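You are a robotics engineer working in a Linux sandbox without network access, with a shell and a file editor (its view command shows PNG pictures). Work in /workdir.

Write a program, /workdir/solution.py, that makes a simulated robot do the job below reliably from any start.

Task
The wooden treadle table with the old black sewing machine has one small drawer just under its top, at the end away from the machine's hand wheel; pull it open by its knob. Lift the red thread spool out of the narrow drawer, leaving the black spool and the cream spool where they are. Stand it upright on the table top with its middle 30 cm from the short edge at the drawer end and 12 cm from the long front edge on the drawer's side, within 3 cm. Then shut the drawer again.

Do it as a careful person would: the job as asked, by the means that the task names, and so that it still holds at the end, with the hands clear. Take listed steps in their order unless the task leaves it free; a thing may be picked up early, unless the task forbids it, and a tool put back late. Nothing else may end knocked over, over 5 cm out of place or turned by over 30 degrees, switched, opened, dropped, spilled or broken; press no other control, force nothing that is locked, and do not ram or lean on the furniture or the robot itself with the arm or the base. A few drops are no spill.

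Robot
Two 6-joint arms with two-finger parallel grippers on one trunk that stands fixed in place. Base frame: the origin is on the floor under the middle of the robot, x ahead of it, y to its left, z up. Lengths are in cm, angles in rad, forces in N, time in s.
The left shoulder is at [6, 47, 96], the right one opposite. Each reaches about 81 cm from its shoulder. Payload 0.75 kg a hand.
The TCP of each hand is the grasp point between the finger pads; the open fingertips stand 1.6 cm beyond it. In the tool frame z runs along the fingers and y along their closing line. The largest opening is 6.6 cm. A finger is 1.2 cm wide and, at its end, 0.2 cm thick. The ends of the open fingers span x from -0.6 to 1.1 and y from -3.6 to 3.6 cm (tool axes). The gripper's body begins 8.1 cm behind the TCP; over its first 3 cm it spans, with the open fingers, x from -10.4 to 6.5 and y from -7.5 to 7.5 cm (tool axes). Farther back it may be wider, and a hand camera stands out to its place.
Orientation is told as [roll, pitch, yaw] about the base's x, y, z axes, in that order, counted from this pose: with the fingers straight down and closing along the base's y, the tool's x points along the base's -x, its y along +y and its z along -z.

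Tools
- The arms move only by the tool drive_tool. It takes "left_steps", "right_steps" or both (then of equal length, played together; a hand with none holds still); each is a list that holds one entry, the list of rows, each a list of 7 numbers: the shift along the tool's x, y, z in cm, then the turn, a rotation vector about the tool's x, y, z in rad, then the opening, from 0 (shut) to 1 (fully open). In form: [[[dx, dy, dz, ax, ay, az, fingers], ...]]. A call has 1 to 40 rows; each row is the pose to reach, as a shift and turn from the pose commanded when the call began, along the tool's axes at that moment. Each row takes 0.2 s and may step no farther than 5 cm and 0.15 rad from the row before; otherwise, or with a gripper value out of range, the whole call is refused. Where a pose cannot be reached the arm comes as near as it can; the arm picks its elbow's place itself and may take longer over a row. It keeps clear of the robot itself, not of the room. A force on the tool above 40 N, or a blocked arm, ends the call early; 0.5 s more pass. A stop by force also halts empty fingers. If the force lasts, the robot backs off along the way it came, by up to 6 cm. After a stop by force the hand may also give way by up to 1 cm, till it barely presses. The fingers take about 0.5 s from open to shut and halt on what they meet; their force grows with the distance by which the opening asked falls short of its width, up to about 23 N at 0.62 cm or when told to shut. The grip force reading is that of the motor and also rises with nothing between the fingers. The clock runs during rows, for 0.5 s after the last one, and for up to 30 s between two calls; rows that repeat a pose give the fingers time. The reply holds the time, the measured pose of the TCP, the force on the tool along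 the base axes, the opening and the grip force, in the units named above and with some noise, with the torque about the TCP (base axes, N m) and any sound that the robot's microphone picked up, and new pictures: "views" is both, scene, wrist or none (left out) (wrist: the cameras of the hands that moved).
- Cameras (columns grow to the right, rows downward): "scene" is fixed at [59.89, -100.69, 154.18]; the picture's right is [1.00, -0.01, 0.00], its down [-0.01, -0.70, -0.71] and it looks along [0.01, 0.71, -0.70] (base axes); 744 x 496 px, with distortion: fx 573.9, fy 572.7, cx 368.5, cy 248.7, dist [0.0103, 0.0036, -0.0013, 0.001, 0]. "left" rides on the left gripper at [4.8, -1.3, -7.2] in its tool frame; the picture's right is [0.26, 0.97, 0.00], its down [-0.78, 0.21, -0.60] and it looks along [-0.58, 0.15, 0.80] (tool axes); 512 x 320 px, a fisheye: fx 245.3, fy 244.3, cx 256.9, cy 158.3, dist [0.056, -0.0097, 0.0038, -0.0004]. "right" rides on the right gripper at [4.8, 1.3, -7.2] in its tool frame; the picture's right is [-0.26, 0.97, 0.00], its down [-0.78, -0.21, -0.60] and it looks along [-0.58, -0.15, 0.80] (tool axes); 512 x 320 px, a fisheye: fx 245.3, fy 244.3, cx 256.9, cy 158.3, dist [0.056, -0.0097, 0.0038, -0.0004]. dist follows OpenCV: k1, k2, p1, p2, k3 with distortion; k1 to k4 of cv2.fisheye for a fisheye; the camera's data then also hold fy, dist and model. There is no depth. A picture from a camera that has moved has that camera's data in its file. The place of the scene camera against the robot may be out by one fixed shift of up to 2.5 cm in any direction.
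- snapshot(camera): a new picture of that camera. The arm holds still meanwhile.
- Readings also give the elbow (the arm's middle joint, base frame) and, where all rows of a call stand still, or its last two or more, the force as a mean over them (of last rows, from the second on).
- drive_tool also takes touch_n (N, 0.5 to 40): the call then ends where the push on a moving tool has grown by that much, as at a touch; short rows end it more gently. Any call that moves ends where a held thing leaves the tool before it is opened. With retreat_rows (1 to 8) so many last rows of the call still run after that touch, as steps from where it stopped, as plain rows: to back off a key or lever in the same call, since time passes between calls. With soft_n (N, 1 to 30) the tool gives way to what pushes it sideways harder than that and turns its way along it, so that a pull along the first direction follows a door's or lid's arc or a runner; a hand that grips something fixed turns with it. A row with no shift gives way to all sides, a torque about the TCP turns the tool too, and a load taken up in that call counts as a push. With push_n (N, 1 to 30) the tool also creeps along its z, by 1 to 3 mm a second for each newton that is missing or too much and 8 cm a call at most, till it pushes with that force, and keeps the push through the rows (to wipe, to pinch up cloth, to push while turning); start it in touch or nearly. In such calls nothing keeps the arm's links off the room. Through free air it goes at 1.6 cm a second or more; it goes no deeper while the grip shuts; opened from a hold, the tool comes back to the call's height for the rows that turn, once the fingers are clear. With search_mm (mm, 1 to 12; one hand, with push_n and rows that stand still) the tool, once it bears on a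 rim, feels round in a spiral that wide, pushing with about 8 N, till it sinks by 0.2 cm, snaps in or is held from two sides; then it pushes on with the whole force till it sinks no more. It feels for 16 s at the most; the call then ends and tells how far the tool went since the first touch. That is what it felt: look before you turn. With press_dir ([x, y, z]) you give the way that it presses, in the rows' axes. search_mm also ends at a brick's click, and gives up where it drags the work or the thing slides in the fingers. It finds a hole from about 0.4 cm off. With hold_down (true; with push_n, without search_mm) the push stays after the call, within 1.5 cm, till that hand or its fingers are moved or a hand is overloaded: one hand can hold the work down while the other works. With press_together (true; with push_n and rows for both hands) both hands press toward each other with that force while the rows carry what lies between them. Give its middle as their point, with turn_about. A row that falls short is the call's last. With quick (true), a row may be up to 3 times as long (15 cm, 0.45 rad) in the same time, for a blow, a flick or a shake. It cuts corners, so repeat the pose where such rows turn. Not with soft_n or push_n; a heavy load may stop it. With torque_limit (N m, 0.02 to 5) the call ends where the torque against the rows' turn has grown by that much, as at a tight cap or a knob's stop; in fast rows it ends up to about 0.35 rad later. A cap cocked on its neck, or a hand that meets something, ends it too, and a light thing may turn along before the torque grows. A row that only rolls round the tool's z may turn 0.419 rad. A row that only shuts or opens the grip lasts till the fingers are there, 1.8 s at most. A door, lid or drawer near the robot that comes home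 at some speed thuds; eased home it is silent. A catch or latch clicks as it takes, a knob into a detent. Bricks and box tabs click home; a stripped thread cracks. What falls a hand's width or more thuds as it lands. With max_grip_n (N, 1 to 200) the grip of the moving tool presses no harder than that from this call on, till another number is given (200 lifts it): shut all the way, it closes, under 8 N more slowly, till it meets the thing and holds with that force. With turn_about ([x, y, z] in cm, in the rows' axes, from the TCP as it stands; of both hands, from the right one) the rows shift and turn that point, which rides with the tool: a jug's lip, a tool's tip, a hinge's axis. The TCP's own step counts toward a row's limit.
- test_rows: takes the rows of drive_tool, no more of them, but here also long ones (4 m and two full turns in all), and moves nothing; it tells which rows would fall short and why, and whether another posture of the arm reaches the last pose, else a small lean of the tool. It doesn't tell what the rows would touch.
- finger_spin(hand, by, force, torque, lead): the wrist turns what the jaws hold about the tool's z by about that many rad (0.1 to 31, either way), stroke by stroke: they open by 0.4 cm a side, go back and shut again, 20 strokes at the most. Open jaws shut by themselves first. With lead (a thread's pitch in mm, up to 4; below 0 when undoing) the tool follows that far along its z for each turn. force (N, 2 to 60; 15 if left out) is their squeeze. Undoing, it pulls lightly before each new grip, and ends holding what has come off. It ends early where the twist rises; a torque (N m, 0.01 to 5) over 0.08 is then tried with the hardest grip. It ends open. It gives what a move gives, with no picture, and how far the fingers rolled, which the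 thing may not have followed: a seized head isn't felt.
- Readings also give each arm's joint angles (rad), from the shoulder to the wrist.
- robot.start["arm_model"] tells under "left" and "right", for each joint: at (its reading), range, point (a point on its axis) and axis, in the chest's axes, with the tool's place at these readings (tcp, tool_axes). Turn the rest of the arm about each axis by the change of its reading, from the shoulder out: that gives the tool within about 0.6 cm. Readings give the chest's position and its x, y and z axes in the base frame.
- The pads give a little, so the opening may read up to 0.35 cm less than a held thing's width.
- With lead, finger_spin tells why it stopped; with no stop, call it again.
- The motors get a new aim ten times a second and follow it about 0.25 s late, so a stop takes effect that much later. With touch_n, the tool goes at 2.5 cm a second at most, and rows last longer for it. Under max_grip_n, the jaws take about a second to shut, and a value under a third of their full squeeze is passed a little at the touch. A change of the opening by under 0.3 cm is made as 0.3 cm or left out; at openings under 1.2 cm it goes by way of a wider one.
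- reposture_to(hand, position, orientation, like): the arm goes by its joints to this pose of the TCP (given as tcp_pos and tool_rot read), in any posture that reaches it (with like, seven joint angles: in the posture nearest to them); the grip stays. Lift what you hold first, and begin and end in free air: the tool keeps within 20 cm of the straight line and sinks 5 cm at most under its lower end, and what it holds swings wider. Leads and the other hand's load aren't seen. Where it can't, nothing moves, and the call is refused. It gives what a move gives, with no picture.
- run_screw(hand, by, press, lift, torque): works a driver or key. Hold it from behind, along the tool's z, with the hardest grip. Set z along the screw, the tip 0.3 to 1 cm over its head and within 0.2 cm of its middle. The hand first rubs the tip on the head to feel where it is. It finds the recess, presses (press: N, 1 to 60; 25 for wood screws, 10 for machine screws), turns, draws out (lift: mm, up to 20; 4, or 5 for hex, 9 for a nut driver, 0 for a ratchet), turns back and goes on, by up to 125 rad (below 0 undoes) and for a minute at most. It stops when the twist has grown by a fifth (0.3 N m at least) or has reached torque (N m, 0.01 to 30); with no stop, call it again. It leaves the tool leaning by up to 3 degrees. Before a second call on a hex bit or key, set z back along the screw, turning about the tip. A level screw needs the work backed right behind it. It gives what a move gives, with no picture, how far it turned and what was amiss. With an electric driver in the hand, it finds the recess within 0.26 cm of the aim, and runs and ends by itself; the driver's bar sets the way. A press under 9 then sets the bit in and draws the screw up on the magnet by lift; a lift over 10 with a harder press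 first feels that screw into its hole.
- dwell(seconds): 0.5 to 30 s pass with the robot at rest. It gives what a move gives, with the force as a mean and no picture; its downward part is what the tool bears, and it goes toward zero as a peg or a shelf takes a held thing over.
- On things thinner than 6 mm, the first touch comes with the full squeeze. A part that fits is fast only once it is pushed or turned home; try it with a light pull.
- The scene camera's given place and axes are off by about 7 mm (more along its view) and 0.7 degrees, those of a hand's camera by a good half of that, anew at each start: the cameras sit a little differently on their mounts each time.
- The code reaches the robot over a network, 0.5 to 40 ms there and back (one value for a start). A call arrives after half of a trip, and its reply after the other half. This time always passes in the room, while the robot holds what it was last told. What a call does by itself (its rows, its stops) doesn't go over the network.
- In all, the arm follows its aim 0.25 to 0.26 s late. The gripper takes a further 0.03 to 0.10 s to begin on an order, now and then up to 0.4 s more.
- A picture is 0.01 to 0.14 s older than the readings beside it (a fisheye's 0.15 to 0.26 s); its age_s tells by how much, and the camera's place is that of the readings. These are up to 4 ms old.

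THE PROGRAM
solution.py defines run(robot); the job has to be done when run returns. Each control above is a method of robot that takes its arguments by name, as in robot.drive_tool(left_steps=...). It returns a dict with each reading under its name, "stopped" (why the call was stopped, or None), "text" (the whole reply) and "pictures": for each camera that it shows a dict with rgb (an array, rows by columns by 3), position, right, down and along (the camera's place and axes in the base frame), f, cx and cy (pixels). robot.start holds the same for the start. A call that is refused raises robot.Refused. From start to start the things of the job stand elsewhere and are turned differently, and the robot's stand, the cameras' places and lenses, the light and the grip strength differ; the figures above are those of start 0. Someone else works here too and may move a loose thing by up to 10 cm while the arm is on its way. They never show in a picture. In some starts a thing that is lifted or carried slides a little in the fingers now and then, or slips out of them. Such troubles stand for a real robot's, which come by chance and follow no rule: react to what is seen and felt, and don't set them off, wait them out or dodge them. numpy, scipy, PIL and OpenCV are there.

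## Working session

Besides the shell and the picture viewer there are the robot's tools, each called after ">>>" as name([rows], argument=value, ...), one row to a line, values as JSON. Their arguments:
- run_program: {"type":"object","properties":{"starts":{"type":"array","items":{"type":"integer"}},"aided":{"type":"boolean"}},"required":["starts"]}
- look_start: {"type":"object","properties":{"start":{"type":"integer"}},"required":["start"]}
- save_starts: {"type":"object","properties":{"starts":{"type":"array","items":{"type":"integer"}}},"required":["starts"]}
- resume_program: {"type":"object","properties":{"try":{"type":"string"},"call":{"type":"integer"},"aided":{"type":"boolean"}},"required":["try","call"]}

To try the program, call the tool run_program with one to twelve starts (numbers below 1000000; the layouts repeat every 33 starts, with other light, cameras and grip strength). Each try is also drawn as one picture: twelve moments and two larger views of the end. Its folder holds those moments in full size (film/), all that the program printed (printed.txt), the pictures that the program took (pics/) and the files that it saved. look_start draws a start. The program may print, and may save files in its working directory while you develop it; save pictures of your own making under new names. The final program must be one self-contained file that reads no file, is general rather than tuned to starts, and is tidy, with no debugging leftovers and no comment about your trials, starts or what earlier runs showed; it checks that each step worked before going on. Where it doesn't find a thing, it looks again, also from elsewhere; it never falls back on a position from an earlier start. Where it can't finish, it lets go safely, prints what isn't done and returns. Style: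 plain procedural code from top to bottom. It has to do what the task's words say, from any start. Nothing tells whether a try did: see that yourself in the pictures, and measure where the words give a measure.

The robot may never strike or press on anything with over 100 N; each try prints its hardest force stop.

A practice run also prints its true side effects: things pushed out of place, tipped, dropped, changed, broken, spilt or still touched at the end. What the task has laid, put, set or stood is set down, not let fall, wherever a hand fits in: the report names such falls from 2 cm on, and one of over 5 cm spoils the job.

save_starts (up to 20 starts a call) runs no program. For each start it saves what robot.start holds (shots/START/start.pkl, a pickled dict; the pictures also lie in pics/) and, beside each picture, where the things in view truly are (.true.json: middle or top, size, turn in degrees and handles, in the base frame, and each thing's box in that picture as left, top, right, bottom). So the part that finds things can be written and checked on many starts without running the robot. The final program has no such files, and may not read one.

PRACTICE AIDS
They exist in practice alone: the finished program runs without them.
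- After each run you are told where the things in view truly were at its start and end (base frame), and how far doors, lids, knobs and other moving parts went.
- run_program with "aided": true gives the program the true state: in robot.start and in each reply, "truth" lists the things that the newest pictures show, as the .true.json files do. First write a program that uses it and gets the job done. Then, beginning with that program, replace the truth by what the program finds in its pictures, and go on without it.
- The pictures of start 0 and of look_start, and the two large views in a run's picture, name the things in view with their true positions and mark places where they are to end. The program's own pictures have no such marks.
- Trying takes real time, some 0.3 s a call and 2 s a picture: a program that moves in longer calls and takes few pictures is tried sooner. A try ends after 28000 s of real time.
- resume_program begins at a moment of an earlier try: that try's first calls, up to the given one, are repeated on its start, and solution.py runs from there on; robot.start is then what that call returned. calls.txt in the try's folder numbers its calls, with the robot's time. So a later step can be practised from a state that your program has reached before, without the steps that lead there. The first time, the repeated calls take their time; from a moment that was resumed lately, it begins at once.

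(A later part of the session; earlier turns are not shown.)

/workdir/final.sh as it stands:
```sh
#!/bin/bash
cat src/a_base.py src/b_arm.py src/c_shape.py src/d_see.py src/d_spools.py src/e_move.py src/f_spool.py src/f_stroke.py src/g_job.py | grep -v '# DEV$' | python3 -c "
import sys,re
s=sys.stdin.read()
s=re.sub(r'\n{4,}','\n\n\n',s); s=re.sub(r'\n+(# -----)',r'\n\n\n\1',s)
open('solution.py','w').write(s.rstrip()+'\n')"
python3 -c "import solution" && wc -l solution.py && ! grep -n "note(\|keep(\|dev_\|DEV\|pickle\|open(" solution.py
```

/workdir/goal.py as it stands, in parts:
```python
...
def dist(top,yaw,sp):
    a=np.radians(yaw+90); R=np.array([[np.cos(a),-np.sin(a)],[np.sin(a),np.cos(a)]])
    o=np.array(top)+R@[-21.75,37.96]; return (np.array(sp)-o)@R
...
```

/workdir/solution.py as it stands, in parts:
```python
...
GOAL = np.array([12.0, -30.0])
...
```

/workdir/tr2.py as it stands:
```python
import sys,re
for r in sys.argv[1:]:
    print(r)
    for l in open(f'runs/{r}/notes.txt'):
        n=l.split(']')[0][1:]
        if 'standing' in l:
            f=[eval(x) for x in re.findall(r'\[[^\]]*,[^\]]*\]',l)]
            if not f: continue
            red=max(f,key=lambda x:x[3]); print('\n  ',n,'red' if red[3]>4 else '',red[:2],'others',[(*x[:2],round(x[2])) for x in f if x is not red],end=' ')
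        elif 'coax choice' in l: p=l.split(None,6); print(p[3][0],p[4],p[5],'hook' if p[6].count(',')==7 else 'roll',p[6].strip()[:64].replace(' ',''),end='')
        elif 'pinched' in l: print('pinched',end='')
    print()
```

```bash
cd /workdir; python3 tr2.py 076_start1078 076_start1111 | cut -c1-150; grep "coax choice\|TRUE\|pressed\|dragged\|STOPPED\|lack\|feel" runs/076_start1111/notes.txt | grep -v "lack 0.0$" | cut -c1-170 | tail -60
```

```text
076_start1078

   66 red [5.98, -9.3] others [(-10.08, -12.95, 56), (1.85, -12.92, 44)] r -0.24 0.61 roll [2.38,57.69,90.05,0.91,0.36,0.61,0.61,24.5,-1.24]
   74 red [6.0, -9.14] others [(-10.13, -12.93, 49), (1.84, -12.84, 51)] l -0.04 0.51 roll [-11.44,60.38,74.41,0.91,-0.59,0.51,0.22,15.58,0.64]
   105 red [6.09, -9.2] others [(-10.05, -12.92, 44), (2.14, -13.17, 59)] r -0.27 0.6 roll [2.63,58.11,89.93,0.91,0.23,0.6,0.61,10.06,-0.55]
   113 red [5.99, -9.14] others [(-10.01, -12.95, 47), (2.24, -13.14, 53)] r 0.0 0.35 roll [4.65,66.08,-70.18,1.05,-0.2,0.35,0.3,25.29,-9.31]
   144 red [6.03, -9.23] others [(-10.07, -12.92, 53), (2.83, -13.15, 49)] r -0.35 0.81 roll [5.1,58.87,90.25,0.91,0.66,0.81,0.63,18.15,-7.78]
   152 red [5.94, -9.18] others [(-10.04, -12.9, 48), (2.94, -13.06, 40)] r 0.01 0.48 roll [1.98,61.16,-80.38,0.9,-0.46,0.48,0.15,6.84,-18.57]
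   186 red [6.87, -8.55] others [(-10.08, -12.94, 53), (3.49, -14.02, 29)] r -0.06 0.62 roll [-0.0,62.77,98.98,1.24,0.27,0.62,0.6,16.04,-17.56]
   215 red [6.66, -8.56] others [(-10.05, -12.91, 44), (4.19, -14.24, 18)] r 0.09 0.6 roll [4.4,63.25,99.0,1.25,0.42,0.6,0.47,21.24,-10.28]
   257 red [6.22, -8.53] others [(-10.08, -12.97, 46), (4.34, -14.3, 23)] r 0.16 0.62 roll [4.23,61.01,95.9,1.24,0.44,0.62,0.54,21.57,-11.98]
   297 red [6.87, -8.33] others [(-9.97, -13.01, 47), (4.59, -14.42, 16)] r 0.11 0.64 roll [9.06,63.4,98.95,1.25,0.47,0.6,0.6,17.37,-18.97]
   336 red [6.56, -8.49] others [(-10.05, -12.95, 45), (4.74, -14.31, 24)] r 0.08 0.6 roll [7.17,61.55,97.85,1.25,0.45,0.6,0.6,16.11,2.3]
   375 red [7.1, -8.68] others [(-10.07, -12.91, 45), (5.5, -14.37, 20)] r 0.02 0.6 roll [7.58,61.18,94.97,1.35,0.46,0.6,0.56,14.56,-5.74]
   406 red [7.11, -8.28] others [(-10.04, -12.95, 54), (5.78, -14.32, 19)] r 0.17 0.64 roll [7.16,65.47,99.0,1.25,0.46,0.6,0.58,16.25,-13.41]
   437 red [7.3, -8.28] others [(-10.07, -12.94, 55), (5.75, -14.31, 20)] r -0.06 0.64 roll [5.44,66.31,98.99,1.3,0.44,0.6,0.62,16.31,-18.46]
   469 red [7.18, -8.27] others [(-10.03, -12.95, 52), (5.7, -14.3, 18)] r -0.09 0.64 roll [4.2,66.41,95.42,1.27,0.45,0.6,0.59,17.47,-7.15]
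   501 red [7.15, -8.47] others [(-10.07, -12.91, 53), (5.85, -14.34, 11)] r 0.02 0.6 roll [5.26,65.84,95.98,1.24,0.46,0.6,0.59,17.19,3.67]
   533 red [7.21, -8.38] others [(-10.1, -12.92, 54), (5.85, -14.23, 13)] r -0.19 0.62 roll [3.81,67.6,94.57,1.25,0.44,0.6,0.62,17.08,1.53]
   565 red [7.39, -8.38] others [(-10.1, -12.92, 51), (5.7, -14.31, 20)] r -0.18 0.64 roll [4.17,67.87,97.53,1.25,0.45,0.6,0.7,17.83,-6.66]
   597 red [7.11, -8.58] others [(-10.0, -12.96, 49), (5.7, -14.37, 20)] r -0.04 0.6 roll [5.35,68.3,94.16,1.1,0.47,0.6,0.61,15.81,-17.9]
   629 red [7.24, -8.42] others [(-10.1, -12.92, 52), (5.75, -14.34, 18)] r -0.34 0.6 roll [2.22,68.04,91.03,1.25,0.39,0.6,0.59,16.13,-4.6]
   637 red [7.22, -8.38] others [(-10.15, -12.94, 40), (5.86, -14.33, 12)] r 0.19 0.39 roll [7.92,66.07,102.15,1.41,0.21,0.35,0.6,20.86,-4.43]
   669 red [7.28, -8.48] others [(-10.09, -12.97, 51), (5.76, -14.34, 22)] r 0.06 0.6 roll [8.0,62.78,94.2,1.25,0.47,0.6,0.64,20.03,-14.39]
   701 red [7.16, -8.42] others [(-10.09, -12.94, 46), (5.69, -14.3, 20)] r 0.08 0.6 roll [6.29,64.24,94.65,1.21,0.46,0.6,0.6,17.08,6.1]
   733 red [7.12, -8.31] others [(-10.03, -12.98, 51), (5.86, -14.44, 12)] r -0.07 0.64 roll [5.25,67.38,93.67,1.25,0.47,0.6,0.61,18.48,-2.56]
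   765 red [7.27, -8.3] others [(-10.05, -12.96, 53), (5.86, -14.36, 13)] r -0.15 0.64 roll [4.7,68.04,96.41,1.25,0.46,0.6,0.65,18.0,-10.15]
   797 red [7.34, -8.28] others [(-10.06, -12.98, 53), (5.76, -14.3, 19)] r -0.21 0.64 roll [4.01,67.91,97.68,1.25,0.45,0.6,0.65,17.14,-19.47]
   805 red [7.16, -8.34] others [(-10.15, -12.94, 39), (5.76, -14.28, 17)] r 0.22 0.44 roll [8.23,66.73,104.31,1.36,0.26,0.41,0.6,19.66,-0.78]
   836 red [7.24, -8.31] others [(-9.95, -12.95, 49), (5.86, -14.35, 13)] r 0.08 0.64 roll [6.66,65.43,98.93,1.26,0.45,0.6,0.59,16.95,-9.22]
   868 red [7.16, -8.38] others [(-10.09, -12.92, 53), (5.86, -14.35, 17)] r 0.05 0.64 roll [6.74,66.49,98.99,1.26,0.46,0.6,0.6,16.57,-6.16]
   900 red [7.16, -8.42] others [(-10.09, -12.94, 55), (5.76, -14.35, 18)] r 0.02 0.6 roll [7.3,65.38,98.96,1.25,0.46,0.6,0.6,17.24,-11.73]
076_start1111

   66 red [5.95, -9.24] others [(-10.08, -12.92, 53), (1.87, -12.89, 52)] r -0.23 0.6 roll [1.9,57.51,90.49,0.9,0.34,0.6,0.62,9.59,2.57]
   74 red [5.94, -9.07] others [(-10.14, -12.83, 41), (1.82, -12.87, 47)] l -0.03 0.45 roll [-11.54,60.2,74.75,0.9,-0.6,0.45,0.25,23.76,16.03]
   103 red [5.9, -9.21] others [(0.98, -13.11, 53), (-10.08, -12.92, 44)] r -0.21 0.6 roll [-0.02,57.03,90.0,0.94,0.17,0.6,0.59,22.16,6.19]
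   111 red [5.82, -9.11] others [(-10.03, -12.92, 49), (0.97, -13.12, 56)] l 0.0 0.42 roll [-8.69,55.36,83.21,0.98,-0.6,0.42,0.6,14.38,-7.45]
   135 red [6.27, -9.27] others [(-10.08, -12.91, 44), (1.19, -13.4, 58)] r -0.32 0.6 roll [2.08,58.59,90.6,0.9,0.33,0.6,0.7,23.79,1.35]
   143 red [6.09, -9.31] others [(-10.01, -12.92, 47), (1.2, -13.45, 54)] l -0.01 0.48 roll [-9.64,55.92,85.2,0.91,-0.69,0.48,0.63,7.96,6.2]
[57] path right [-7.93, -14.4, 3.64] lack 0.01
[66] coax choice right -0.23 0.6 [1.9, 57.51, 90.49, 0.9, 0.34, 0.6, 0.62, 9.59, 2.57]
[74] coax choice left -0.03 0.45 [-11.54, 60.2, 74.75, 0.9, -0.6, 0.45, 0.25, 23.76, 16.03]
[84]   feel [-0.02, -11.11, 0.74] [-0.02, 0.02, -0.16] [-8.5, 18.4, 9.3] 
[85]   feel [0.51, -11.08, 0.55] [-0.02, 0.08, -0.15] [-8.5, 17.0, 8.0] 
[86]   feel [1.04, -11.06, 0.36] [0.1, -0.07, -0.02] [-10.8, 15.5, 7.5] 
[87]   feel [1.58, -11.03, 0.17] [0.05, -0.17, 0.12] [-4.4, 7.6, 6.4] 
[88]   feel [2.11, -11.01, -0.02] [-0.03, -0.21, 0.29] [-0.6, -1.5, 4.3] 
[89]   feel [2.64, -10.98, -0.21] [-0.05, -0.01, -0.06] [-10.1, 18.6, 9.5] 
[90]   feel [3.17, -10.95, -0.4] [-0.04, 0.01, 0.15] [-9.7, 13.0, 8.4] 
[91]   feel [3.7, -10.93, -0.58] [0.02, -0.13, 0.06] [-11.3, 19.5, 11.1] 
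[92]   feel [4.23, -10.9, -0.77] [-0.02, -0.14, 0.25] [-9.4, 12.4, 9.8] 
[93]   feel [4.77, -10.88, -0.96] [-0.44, -0.33, 0.48] [-11.2, 6.5, 10.4] 
[95] TRUE out [1.01, -13.07, -6.8, 0.0, -91.0] tip [-0.48, -11.02, 2.44] low [-2.35, -11.59, -0.56]
[103] coax choice right -0.21 0.6 [-0.02, 57.03, 90.0, 0.94, 0.17, 0.6, 0.59, 22.16, 6.19]
[111] coax choice left 0.0 0.42 [-8.69, 55.36, 83.21, 0.98, -0.6, 0.42, 0.6, 14.38, -7.45]
[116]   feel [0.21, -9.75, -0.17] [-0.02, -0.05, -0.02] [-9.5, 18.7, 8.3] 
[117]   feel [0.73, -9.93, -0.28] [-0.07, 0.08, -0.12] [-9.7, 18.3, 8.8] 
[118]   feel [1.26, -10.11, -0.4] [0.07, 0.03, 0.12] [-10.5, 18.6, 9.1] 
[119]   feel [1.78, -10.3, -0.51] [0.07, 0.0, -0.09] [-10.2, 18.8, 8.6] 
[120]   feel [2.3, -10.48, -0.62] [-0.0, -0.05, -0.01] [-10.5, 19.2, 8.0] 
[121]   feel [2.82, -10.66, -0.74] [0.01, -0.15, 0.07] [-11.3, 20.2, 9.4] 
[122]   feel [3.34, -10.84, -0.85] [-0.14, -0.04, 0.08] [-11.0, 16.7, 10.6] 
[123]   feel [3.87, -11.02, -0.97] [0.19, -0.01, 0.36] [-11.8, 19.3, 12.5] 
[124]   feel [4.39, -11.21, -1.08] [-0.06, -0.23, 0.59] [-10.3, 16.6, 11.9] 
[125]   feel [4.91, -11.39, -1.19] [-0.45, -0.14, 0.68] [-16.1, 21.1, 16.7] 
[127] TRUE out [1.19, -13.45, -6.8, 0.0, -94.0] tip [-0.32, -9.72, 1.38] low [-2.4, -9.87, -1.53]
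[135] coax choice right -0.32 0.6 [2.08, 58.59, 90.6, 0.9, 0.33, 0.6, 0.7, 23.79, 1.35]
[143] coax choice left -0.01 0.48 [-9.64, 55.92, 85.2, 0.91, -0.69, 0.48, 0.63, 7.96, 6.2]
[148]   feel [-0.28, -11.68, -0.45] [0.03, -0.1, 0.15] [-8.9, 18.2, 8.6] 
[149]   feel [0.3, -11.72, -0.53] [-0.01, 0.0, 0.01] [-8.5, 16.1, 8.5] 
[150]   feel [0.88, -11.76, -0.61] [0.14, 0.05, 0.05] [-9.8, 20.9, 9.9] 
[151]   feel [1.45, -11.79, -0.69] [0.02, 0.03, 0.05] [-10.8, 17.8, 8.5] 
[152]   feel [2.03, -11.83, -0.77] [-0.04, -0.02, 0.07] [-11.8, 21.1, 10.0] 
[153]   feel [2.61, -11.86, -0.85] [0.02, -0.02, 0.01] [-9.5, 16.8, 9.4] 
[154]   feel [3.19, -11.9, -0.93] [0.05, 0.11, -0.22] [-11.9, 20.5, 10.6] 
[155]   feel [3.76, -11.94, -1.01] [-0.02, -0.19, -0.0] [-14.3, 27.6, 11.0] 
[156]   feel [4.34, -11.97, -1.1] [0.12, 0.02, -0.03] [-4.9, 5.2, 6.4] 
[157]   feel [4.92, -12.01, -1.18] [-0.06, 0.12, 0.04] [-13.0, 21.6, 9.8] 
[158]   feel [5.5, -12.04, -1.26] [0.23, 0.21, 0.12] [-14.3, 24.2, 11.0] 
[159]   feel [6.07, -12.08, -1.34] [-0.07, 0.17, 0.18] [4.8, -8.6, -2.4] stopped in row 3 (left hand): the force 
[161] TRUE out [3.58, -13.9, -6.6, 6.0, -163.0] tip [6.75, -11.78, -1.78] low [4.74, -11.78, -4.74]
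[162] arrived 10.47 TRAVEL STOPPED
[162] path left [-6.92, -12.07, 4.47] lack 0.03
[163] arrived 9.77 TRAVEL STOPPED
[163] path left [-6.92, -12.07, 4.47] lack 0.03
[164] arrived 9.28 TRAVEL STOPPED
[164] path left [-6.92, -12.07, 4.47] lack 0.03
[165] arrived 8.52 TRAVEL STOPPED
[166] arrived 8.2 TRAVEL STOPPED
```

```bash
cd /workdir && cp src_bak12/*.py src/ && ./final.sh && cmp solution.py final_v2.py; wc -l solution.py; grep -n "leeway > " src/*.py; awk 'length>120{print FILENAME": "FNR": "length}' solution.py
```

```text
1728 solution.py
1728 solution.py
src/g_job.py:37:            if (gain > 0.3 and leeway > -0.05) or (room < 0 and gain > 0.1 and leeway > -0.2):
solution.py: 155: 123
solution.py: 628: 124
solution.py: 637: 125
solution.py: 724: 122
solution.py: 966: 121
solution.py: 1130: 129
solution.py: 1309: 123
solution.py: 1323: 126
solution.py: 1409: 121
solution.py: 1531: 124
solution.py: 1642: 122
```

```bash
cd /workdir && cat src/g_job.py && cat final.sh && for n in 155 628 637 724 966 1130 1309 1323 1409 1531 1642; do sed -n ${n}p solution.py; done
```

```text
# ---------------------------------------------------------------- the job

def move_drawer(robot, world, target):
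    setbacks = 0
    while (left := abs(world['pulled'] - target)) > 0.4:
        if setbacks > 7:
            raise Unfinished('the drawer did not go all the way')
        slide_drawer(robot, world, target)
        setbacks += abs(world['pulled'] - target) > left - 1


def best_plan(world, plan):
    """The better of the two arms' plans: the arm's name, the room that the plan has, and its other parts."""
    arms = world['arms']
    plans = {name: plan(world, arms[name]) for name in HANDS}
    name = max(HANDS, key=lambda name: plans[name][0] + 0.1 * (name == world['working']) - 0.25 * arms[name]['misses'])
    return name, *plans[name][1:]


def bring_spool(robot, world):
    """Look for the red spool and coax or carry it on, till it is seen to stand at its place."""
    wanted_room = 0.3
    for _ in range(30):
        find_red(robot, world, (-1)**world['dead ends'])
        dev_mark(world)  # DEV
        middle, axis = red = world['red']
        if on_top(red) and upright(axis) and np.linalg.norm(middle[:2] - GOAL) < 2:
            return
        in_drawer = upright(axis) and not on_top(red)
        name, room, row = (None, -1, None) if in_drawer and middle[0] > 1.5 else best_plan(world, plan_pinch)
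        if in_drawer and room < wanted_room:
            if world['pulled'] < DRAWER_TRAVEL - 0.6:
                move_drawer(robot, world, DRAWER_TRAVEL)
                continue
            stroking, leeway, gain, kind, figures = best_plan(world, plan_stroke)
            note('coax choice', stroking, leeway, gain, figures)  # DEV
            if (gain > 0.3 and leeway > -0.05) or (room < 0 and gain > 0.1 and leeway > -0.2):
                stroke(robot, world, use_arm(robot, world, stroking), kind, figures)
                world['dead ends'] = 0
                continue
        if room < -0.2:
            world['dead ends'], world['caution'] = world['dead ends'] + 1, 0.0
            if world['dead ends'] > 5:
                raise Unfinished('there is no room to take the red spool')
            continue
        arm = use_arm(robot, world, name)
        if pinch(robot, world, arm, row):
            stand_spool(robot, world, arm)
        else:
            wanted_room, arm['misses'] = wanted_room + 0.15, arm['misses'] + 1
    raise Unfinished('the red spool did not get to its place')


def run(robot):
    world = {'pulled': 0.0, 'others': [], 'red': None, 'working': None, 'caution': 0.0, 'dead ends': 0,
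             'state': np.zeros(len(FIRST_DOUBT)), 'covariance': np.diag(FIRST_DOUBT**2),
             'arms': {name: new_arm(robot, name) for name in HANDS}}
    steps_left = ['open the drawer', 'stand the red spool at its place', 'shut the drawer']
    try:
        dev_truth(robot, world, None, '')  # DEV
        locate_table(robot, world)
        move_drawer(robot, world, DRAWER_TRAVEL)
        steps_left.pop(0)
        bring_spool(robot, world)
        steps_left.pop(0)
        if not others_in_place(robot, world):
            print('Not done as asked: one of the other spools no longer stands where it stood.')
        world['others'] = []
        move_drawer(robot, world, 0.0)
        steps_left = ['make sure that the red spool is still at its place']
        bring_spool(robot, world)
        print('The red spool stands at its place and the drawer is shut.')
    except (Unfinished, robot.Refused) as reason:
        print(f"Stopped because {reason}. Not done: {'; '.join(steps_left)}.")
    if world['working']:
        arm = world['arms'][world['working']]
        with suppress(robot.Refused):
            if arm['held']:
                set_down(robot, world, arm)
            set_fingers(robot, arm, FULL_OPENING)
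            park(robot, arm)


#!/bin/bash
cat src/a_base.py src/b_arm.py src/c_shape.py src/d_see.py src/d_spools.py src/e_move.py src/f_spool.py src/f_stroke.py src/g_job.py | grep -v '# DEV$' | python3 -c "
import sys,re
s=sys.stdin.read()
s=re.sub(r'\n{4,}','\n\n\n',s); s=re.sub(r'\n+(# -----)',r'\n\n\n\1',s)
open('solution.py','w').write(s.rstrip()+'\n')"
python3 -c "import solution" && wc -l solution.py && ! grep -n "note(\|keep(\|dev_\|DEV\|pickle\|open(" solution.py
    slopes = np.stack([np.c_[pose[0] - positions, turn_of(pose[1] @ np.swapaxes(axes, 1, 2))] for pose in moved], 1) / 1e-4
        shaded = np.hypot(local[..., 0] + share * (aside - local[..., 0]), local[..., 1] * (1 - share)) < SPOOL_RADIUS + 0.1
        crosswise, lengthwise = [np.linalg.norm(sample(view['tones'], uv + step) - sample(view['tones'], uv - step), axis=-1)
    arm = {'name': name, 'lag': USUAL_LAG.copy(), 'opening': FULL_OPENING, 'held': None, 'rest': np.zeros(6), 'misses': 0}
    sights = [(0, 3, 0), (0, -12, 0), (0, -28, 0), (15, 0, 0), (30, 0, 0), (-6, -11, -7), KNOB - [world['pulled'], 0, 0]]
    sights = [(0, 0, 0), (0, -15, 0), (0, -30, 0), (12, 0, 0), (6, -18, 2), (12, -12, 2), (12, -24, 2), (*GOAL, 2), (14, -36, 2)]
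    for row, value in sorted((search(merit, choice + rest) for choice in pinch_choices(spool)), key=lambda plan: -plan[1]):
    return arm['held'] and abs(arm['width'] + 0.3 - (SPOOL_HEIGHT if by_its_ends(arm['held'][1]) else 2 * SPOOL_RADIUS)) < 0.7
            merit = 3 * np.minimum(ease - 0.6, 0) + 0.2 * np.minimum(ease, 2) - 0.1 * swing + np.minimum(onward - 1.5, 0)
    tips = [touch + np.outer(dip + lift, UP), touch, touch + drag / 2, touch + drag, touch + drag + np.outer(dip + 0.7, UP)]
            follow(robot, arm, readings_for(world, arm, way_through(stop(index - 1, True), [stop(index, True)], 0.25)), 0)
```

```bash
cd /workdir && sed -i 's/leeway > -0.2):/leeway > -0.17):/' src/g_job.py && PYTHONPATH=. python3 - <<'E'
import glob
old="    sights = [(0, 0, 0), (0, -15, 0), (0, -30, 0), (12, 0, 0), (6, -18, 2), (12, -12, 2), (12, -24, 2), (*GOAL, 2), (14, -36, 2)]"
new="    sights = [(0, 0, 0), (0, -15, 0), (0, -30, 0), (12, 0, 0), (6, -18, 2), (12, -12, 2), (12, -24, 2),\n              (*GOAL, 2), (14, -36, 2)]"
for f in glob.glob('src/*.py'):
    s=open(f).read()
    if old in s:
        open(f,'w').write(s.replace(old,new)); print(f)
E
./final.sh; cp solution.py final_v3.py; python3 - <<'E'
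import ast,re
s=open('/workdir/solution.py').read()
t=ast.parse(s)
names=[]
for n in t.body:
    if isinstance(n,(ast.FunctionDef,ast.ClassDef)): names.append(n.name)
    elif isinstance(n,ast.Assign):
        for x in n.targets:
            names+= [e.id for e in ast.walk(x) if isinstance(e,ast.Name)]
    elif isinstance(n,(ast.Import,ast.ImportFrom)):
        names+=[(a.asname or a.name).split('.')[0] for a in n.names]
print([n for n in names if len(re.findall(r'\b'+n+r'\b',s))<2])
E
```

```text
src/f_spool.py
1729 solution.py
['run']
```

>>> run_program(starts=[800,801,802,803,804,805,806,807,808,809,810,811])

```text
start 800: the program ran to its end; ended at 423 s after 172 calls; force stops 0; side effects: none; picture: runs/077_start800/film.png
truly, at the start (base frame, cm): treadle table drawer middle [60.1, -2.3, 68.4], slid to 0.0 (shut 0.0, open 22.5); treadle table top top [55.9, -29.7, 76.0], turned -115.0 degrees; old sewing machine hand wheel middle [56.9, -54.6, 89.2], turned to -0.0 degrees (shut 0.0, open 360.0)
truly, at the end (base frame, cm): treadle table drawer middle [60.1, -2.3, 68.4], slid to -0.0 (shut 0.0, open 22.5); thread spool middle [50.6, -18.2, 78.5], turned -116.0 degrees; treadle table top top [55.9, -29.7, 76.0], turned -115.0 degrees; old sewing machine hand wheel middle [56.9, -54.6, 89.2], turned to -0.0 degrees (shut 0.0, open 360.0)
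truly, parts that move: treadle table drawer slides from 0 (shut) to 225 (open) mm: 0 at the start, 0 to 225 on the way, -0 at the end; old sewing machine hand wheel turns from 0 (shut) to 360 (open) degrees: -0 at the start, -0 to -0 on the way, -0 at the end
The red spool stands at its place and the drawer is shut.

start 801: the program ran to its end; ended at 315 s after 141 calls; force stops 0; side effects: none; picture: runs/077_start801/film.png
truly, at the start (base frame, cm): treadle table drawer middle [60.1, -2.3, 68.4], slid to 0.0 (shut 0.0, open 22.5); treadle table top top [55.9, -29.7, 76.0], turned -115.0 degrees
truly, at the end (base frame, cm): treadle table drawer middle [60.1, -2.3, 68.4], slid to -0.0 (shut 0.0, open 22.5); thread spool middle [50.7, -18.2, 78.5], turned -156.0 degrees; treadle table top top [55.9, -29.7, 76.0], turned -115.0 degrees; old sewing machine hand wheel middle [56.9, -54.6, 89.2], turned to -0.0 degrees (shut 0.0, open 360.0)
truly, parts that move: treadle table drawer slides from 0 (shut) to 225 (open) mm: 0 at the start, 0 to 225 on the way, -0 at the end; old sewing machine hand wheel turns from 0 (shut) to 360 (open) degrees: -0 at the start, -0 to -0 on the way, -0 at the end
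The red spool stands at its place and the drawer is shut.

start 802: the program ran to its end; ended at 285 s after 131 calls; force stops 0; side effects: none; picture: runs/077_start802/film.png
truly, at the start (base frame, cm): treadle table drawer middle [59.1, 5.8, 68.4], slid to 0.0 (shut 0.0, open 22.5); treadle table top top [75.5, -16.5, 76.0], turned -70.0 degrees
truly, at the end (base frame, cm): treadle table drawer middle [59.1, 5.8, 68.4], slid to 0.0 (shut 0.0, open 22.5); thread spool middle [63.6, -12.6, 78.5], turned -91.0 degrees; treadle table top top [75.5, -16.5, 76.0], turned -70.0 degrees
truly, parts that move: treadle table drawer slides from 0 (shut) to 225 (open) mm: 0 at the start, 0 to 225 on the way, 0 at the end; old sewing machine hand wheel turns from 0 (shut) to 360 (open) degrees: -0 at the start, -0 to -0 on the way, -0 at the end
The red spool stands at its place and the drawer is shut.

start 803: the program ran to its end; ended at 427 s after 188 calls; force stops 1, the hardest at 40 N; side effects: none; picture: runs/077_start803/film.png
truly, at the start (base frame, cm): treadle table drawer middle [60.1, -9.4, 68.4], slid to 0.0 (shut 0.0, open 22.5); treadle table top top [55.9, -36.8, 76.0], turned -115.0 degrees; old sewing machine hand wheel middle [56.9, -61.7, 89.2], turned to -0.0 degrees (shut 0.0, open 360.0)
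truly, at the end (base frame, cm): treadle table drawer middle [60.1, -9.4, 68.4], slid to -0.0 (shut 0.0, open 22.5); thread spool middle [51.0, -25.4, 78.5], turned -125.0 degrees; treadle table top top [55.9, -36.8, 76.0], turned -115.0 degrees; old sewing machine hand wheel middle [56.9, -61.7, 89.2], turned to -0.0 degrees (shut 0.0, open 360.0)
truly, parts that move: treadle table drawer slides from 0 (shut) to 225 (open) mm: 0 at the start, 0 to 225 on the way, -0 at the end; old sewing machine hand wheel turns from 0 (shut) to 360 (open) degrees: -0 at the start, -0 to -0 on the way, -0 at the end
The red spool stands at its place and the drawer is shut.

start 804: the program ran to its end; ended at 795 s after 312 calls; force stops 1, the hardest at 40 N; side effects: none; picture: runs/077_start804/film.png
truly, at the start (base frame, cm): treadle table drawer middle [59.1, 5.8, 68.4], slid to 0.0 (shut 0.0, open 22.5); treadle table top top [75.5, -16.5, 76.0], turned -70.0 degrees
truly, at the end (base frame, cm): treadle table drawer middle [59.1, 5.8, 68.4], slid to -0.0 (shut 0.0, open 22.5); thread spool middle [63.9, -12.1, 78.5], turned 104.0 degrees; treadle table top top [75.5, -16.5, 76.0], turned -70.0 degrees
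truly, parts that move: treadle table drawer slides from 0 (shut) to 225 (open) mm: 0 at the start, 0 to 225 on the way, -0 at the end; old sewing machine hand wheel turns from 0 (shut) to 360 (open) degrees: -0 at the start, -0 to -0 on the way, -0 at the end
The red spool stands at its place and the drawer is shut.

start 805: the program ran to its end; ended at 395 s after 192 calls; force stops 9, the hardest at 40 N; side effects: none; picture: runs/077_start805/film.png
truly, at the start (base frame, cm): treadle table drawer middle [59.1, 5.8, 68.4], slid to 0.0 (shut 0.0, open 22.5); treadle table top top [75.5, -16.5, 76.0], turned -70.0 degrees
truly, at the end (base frame, cm): treadle table drawer middle [59.1, 5.8, 68.4], slid to 0.0 (shut 0.0, open 22.5); thread spool middle [63.6, -12.2, 78.5], turned -96.0 degrees; treadle table top top [75.5, -16.5, 76.0], turned -70.0 degrees
truly, parts that move: treadle table drawer slides from 0 (shut) to 225 (open) mm: 0 at the start, 0 to 225 on the way, 0 at the end; old sewing machine hand wheel turns from 0 (shut) to 360 (open) degrees: -0 at the start, -0 to -0 on the way, -0 at the end
The red spool stands at its place and the drawer is shut.

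start 806: the program ran to its end; ended at 526 s after 217 calls; force stops 0; side effects: none; picture: runs/077_start806/film.png
truly, at the start (base frame, cm): treadle table drawer middle [60.1, -2.3, 68.4], slid to 0.0 (shut 0.0, open 22.5); treadle table top top [55.9, -29.7, 76.0], turned -115.0 degrees; old sewing machine hand wheel middle [56.9, -54.6, 89.2], turned to -0.0 degrees (shut 0.0, open 360.0)
truly, at the end (base frame, cm): treadle table drawer middle [60.1, -2.3, 68.4], slid to -0.0 (shut 0.0, open 22.5); thread spool middle [50.5, -17.9, 78.5], turned 60.0 degrees; treadle table top top [55.9, -29.7, 76.0], turned -115.0 degrees; old sewing machine hand wheel middle [56.9, -54.6, 89.2], turned to -0.0 degrees (shut 0.0, open 360.0)
truly, parts that move: treadle table drawer slides from 0 (shut) to 225 (open) mm: 0 at the start, 0 to 225 on the way, -0 at the end; old sewing machine hand wheel turns from 0 (shut) to 360 (open) degrees: -0 at the start, -0 to -0 on the way, -0 at the end
The red spool stands at its place and the drawer is shut.

start 807: the program ran to its end; ended at 311 s after 147 calls; force stops 1, the hardest at 40 N; side effects: none; picture: runs/077_start807/film.png
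truly, at the start (base frame, cm): treadle table drawer middle [60.1, -9.4, 68.4], slid to 0.0 (shut 0.0, open 22.5); treadle table top top [55.9, -36.8, 76.0], turned -115.0 degrees; old sewing machine hand wheel middle [56.9, -61.7, 89.2], turned to -0.0 degrees (shut 0.0, open 360.0)
truly, at the end (base frame, cm): treadle table drawer middle [60.1, -9.4, 68.4], slid to -0.0 (shut 0.0, open 22.5); thread spool middle [50.3, -25.6, 78.5], turned -118.0 degrees; treadle table top top [55.9, -36.8, 76.0], turned -115.0 degrees; old sewing machine hand wheel middle [56.9, -61.7, 89.2], turned to -0.0 degrees (shut 0.0, open 360.0)
truly, parts that move: treadle table drawer slides from 0 (shut) to 225 (open) mm: 0 at the start, 0 to 225 on the way, -0 at the end; old sewing machine hand wheel turns from 0 (shut) to 360 (open) degrees: -0 at the start, -0 to -0 on the way, -0 at the end
The red spool stands at its place and the drawer is shut.

start 808: the program ran to its end; ended at 759 s after 284 calls; force stops 1, the hardest at 40 N; side effects: none; picture: runs/077_start808/film.png
truly, at the start (base frame, cm): treadle table drawer middle [59.1, 5.8, 68.4], slid to 0.0 (shut 0.0, open 22.5); treadle table top top [75.5, -16.5, 76.0], turned -70.0 degrees
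truly, at the end (base frame, cm): treadle table drawer middle [59.1, 5.8, 68.4], slid to 0.0 (shut 0.0, open 22.5); thread spool middle [63.7, -12.2, 78.5], turned 103.0 degrees; treadle table top top [75.5, -16.5, 76.0], turned -70.0 degrees
truly, parts that move: treadle table drawer slides from 0 (shut) to 225 (open) mm: 0 at the start, 0 to 225 on the way, 0 at the end; old sewing machine hand wheel turns from 0 (shut) to 360 (open) degrees: -0 at the start, -0 to -0 on the way, -0 at the end
The red spool stands at its place and the drawer is shut.

start 809: the program ran to its end; ended at 712 s after 308 calls; force stops 0; side effects: none; picture: runs/077_start809/film.png
truly, at the start (base frame, cm): treadle table drawer middle [59.1, 10.8, 68.4], slid to 0.0 (shut 0.0, open 22.5); treadle table top top [75.5, -11.5, 76.0], turned -70.0 degrees
truly, at the end (base frame, cm): treadle table drawer middle [59.1, 10.8, 68.4], slid to 0.0 (shut 0.0, open 22.5); thread spool middle [63.5, -7.8, 78.5], turned 106.0 degrees; treadle table top top [75.5, -11.5, 76.0], turned -70.0 degrees
truly, parts that move: treadle table drawer slides from 0 (shut) to 225 (open) mm: 0 at the start, 0 to 225 on the way, 0 at the end; old sewing machine hand wheel turns from 0 (shut) to 360 (open) degrees: -0 at the start, -0 to -0 on the way, -0 at the end
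The red spool stands at its place and the drawer is shut.

start 810: the program ran to its end; ended at 361 s after 163 calls; force stops 0; side effects: none; picture: runs/077_start810/film.png
truly, at the start (base frame, cm): treadle table drawer middle [60.1, 4.8, 68.4], slid to 0.0 (shut 0.0, open 22.5); treadle table top top [55.9, -22.6, 76.0], turned -115.0 degrees
truly, at the end (base frame, cm): treadle table drawer middle [60.1, 4.8, 68.4], slid to -0.0 (shut 0.0, open 22.5); thread spool middle [50.1, -11.0, 78.5], turned 52.0 degrees; treadle table top top [55.9, -22.6, 76.0], turned -115.0 degrees; old sewing machine hand wheel middle [56.9, -47.5, 89.2], turned to -0.0 degrees (shut 0.0, open 360.0)
truly, parts that move: treadle table drawer slides from 0 (shut) to 225 (open) mm: 0 at the start, 0 to 224.2 on the way, -0 at the end; old sewing machine hand wheel turns from 0 (shut) to 360 (open) degrees: -0 at the start, -0 to -0 on the way, -0 at the end
The red spool stands at its place and the drawer is shut.

start 811: the program ran to its end; ended at 374 s after 164 calls; force stops 1, the hardest at 40 N; side effects: none; picture: runs/077_start811/film.png
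truly, at the start (base frame, cm): treadle table drawer middle [59.1, 5.8, 68.4], slid to 0.0 (shut 0.0, open 22.5); treadle table top top [75.5, -16.5, 76.0], turned -70.0 degrees
truly, at the end (base frame, cm): treadle table drawer middle [59.1, 5.8, 68.4], slid to 0.0 (shut 0.0, open 22.5); thread spool middle [64.1, -12.7, 78.5], turned 41.0 degrees; treadle table top top [75.5, -16.5, 76.0], turned -70.0 degrees
truly, parts that move: treadle table drawer slides from 0 (shut) to 225 (open) mm: 0 at the start, 0 to 225 on the way, 0 at the end; old sewing machine hand wheel turns from 0 (shut) to 360 (open) degrees: -0 at the start, -0 to -0 on the way, -0 at the end
The red spool stands at its place and the drawer is shut.
```

```bash
cd /workdir && cat goal.py && python3 - <<'E'
from goal import dist
A=(55.9,-29.7);B=(75.5,-16.5);C=(55.9,-36.8)
for s,t,y,p in [(800,A,-115,(50.6,-18.2)),(801,A,-115,(50.7,-18.2)),(802,B,-70,(63.6,-12.6)),(803,C,-115,(51.0,-25.4)),(804,B,-70,(63.9,-12.1)),(805,B,-70,(63.6,-12.2)),(806,A,-115,(50.5,-17.9)),(807,C,-115,(50.3,-25.6)),(808,B,-70,(63.7,-12.2)),(809,(75.5,-11.5),-70,(63.5,-7.8)),(810,(55.9,-22.6),-115,(50.1,-11.0)),(811,B,-70,(64.1,-12.7))]:
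    print(s,dist(t,y,p))
E
```

```text
import sys,numpy as np
def dist(top,yaw,sp):
    a=np.radians(yaw+90); R=np.array([[np.cos(a),-np.sin(a)],[np.sin(a),np.cos(a)]])
    o=np.array(top)+R@[-21.75,37.96]; return (np.array(sp)-o)@R
if __name__=='__main__':
  for n,top,yaw,sp in [(2,(62.9,-22.6),-115,(57.3,-11.0)),(3,(75.5,-16.5),-70,(62.9,-12.4)),(5,(75.5,-16.5),-70,(63.5,-13.0)),(7,(75.5,-11.5),-70,(63.5,-7.6)),(9,(55.9,-29.7),-115,(50.3,-18.4)),(10,(75.5,-16.5),-70,(63.6,-13.0)),(11,(55.9,-36.8),-115,(50.6,-25.5)),(13,(75.5,-16.5),-70,(62.7,-12.3))]:
    p=dist(top,yaw,sp); print(n,p.round(2),np.linalg.norm(p-[12,-30]).round(2))
800 [ 12.08645872 -29.77733724]
801 [ 12.1770895  -29.73507541]
802 [ 11.90153637 -30.22515907]
803 [ 12.49124366 -29.69892071]
804 [ 12.35445423 -29.85791881]
805 [ 12.03834443 -29.84928203]
806 [ 11.86904246 -29.54770673]
807 [ 11.94135186 -30.17601505]
808 [ 12.13231369 -29.88348404]
809 [ 11.73916308 -30.37889558]
810 [ 11.591043   -29.89801559]
811 [ 12.33718067 -30.49013841]
```

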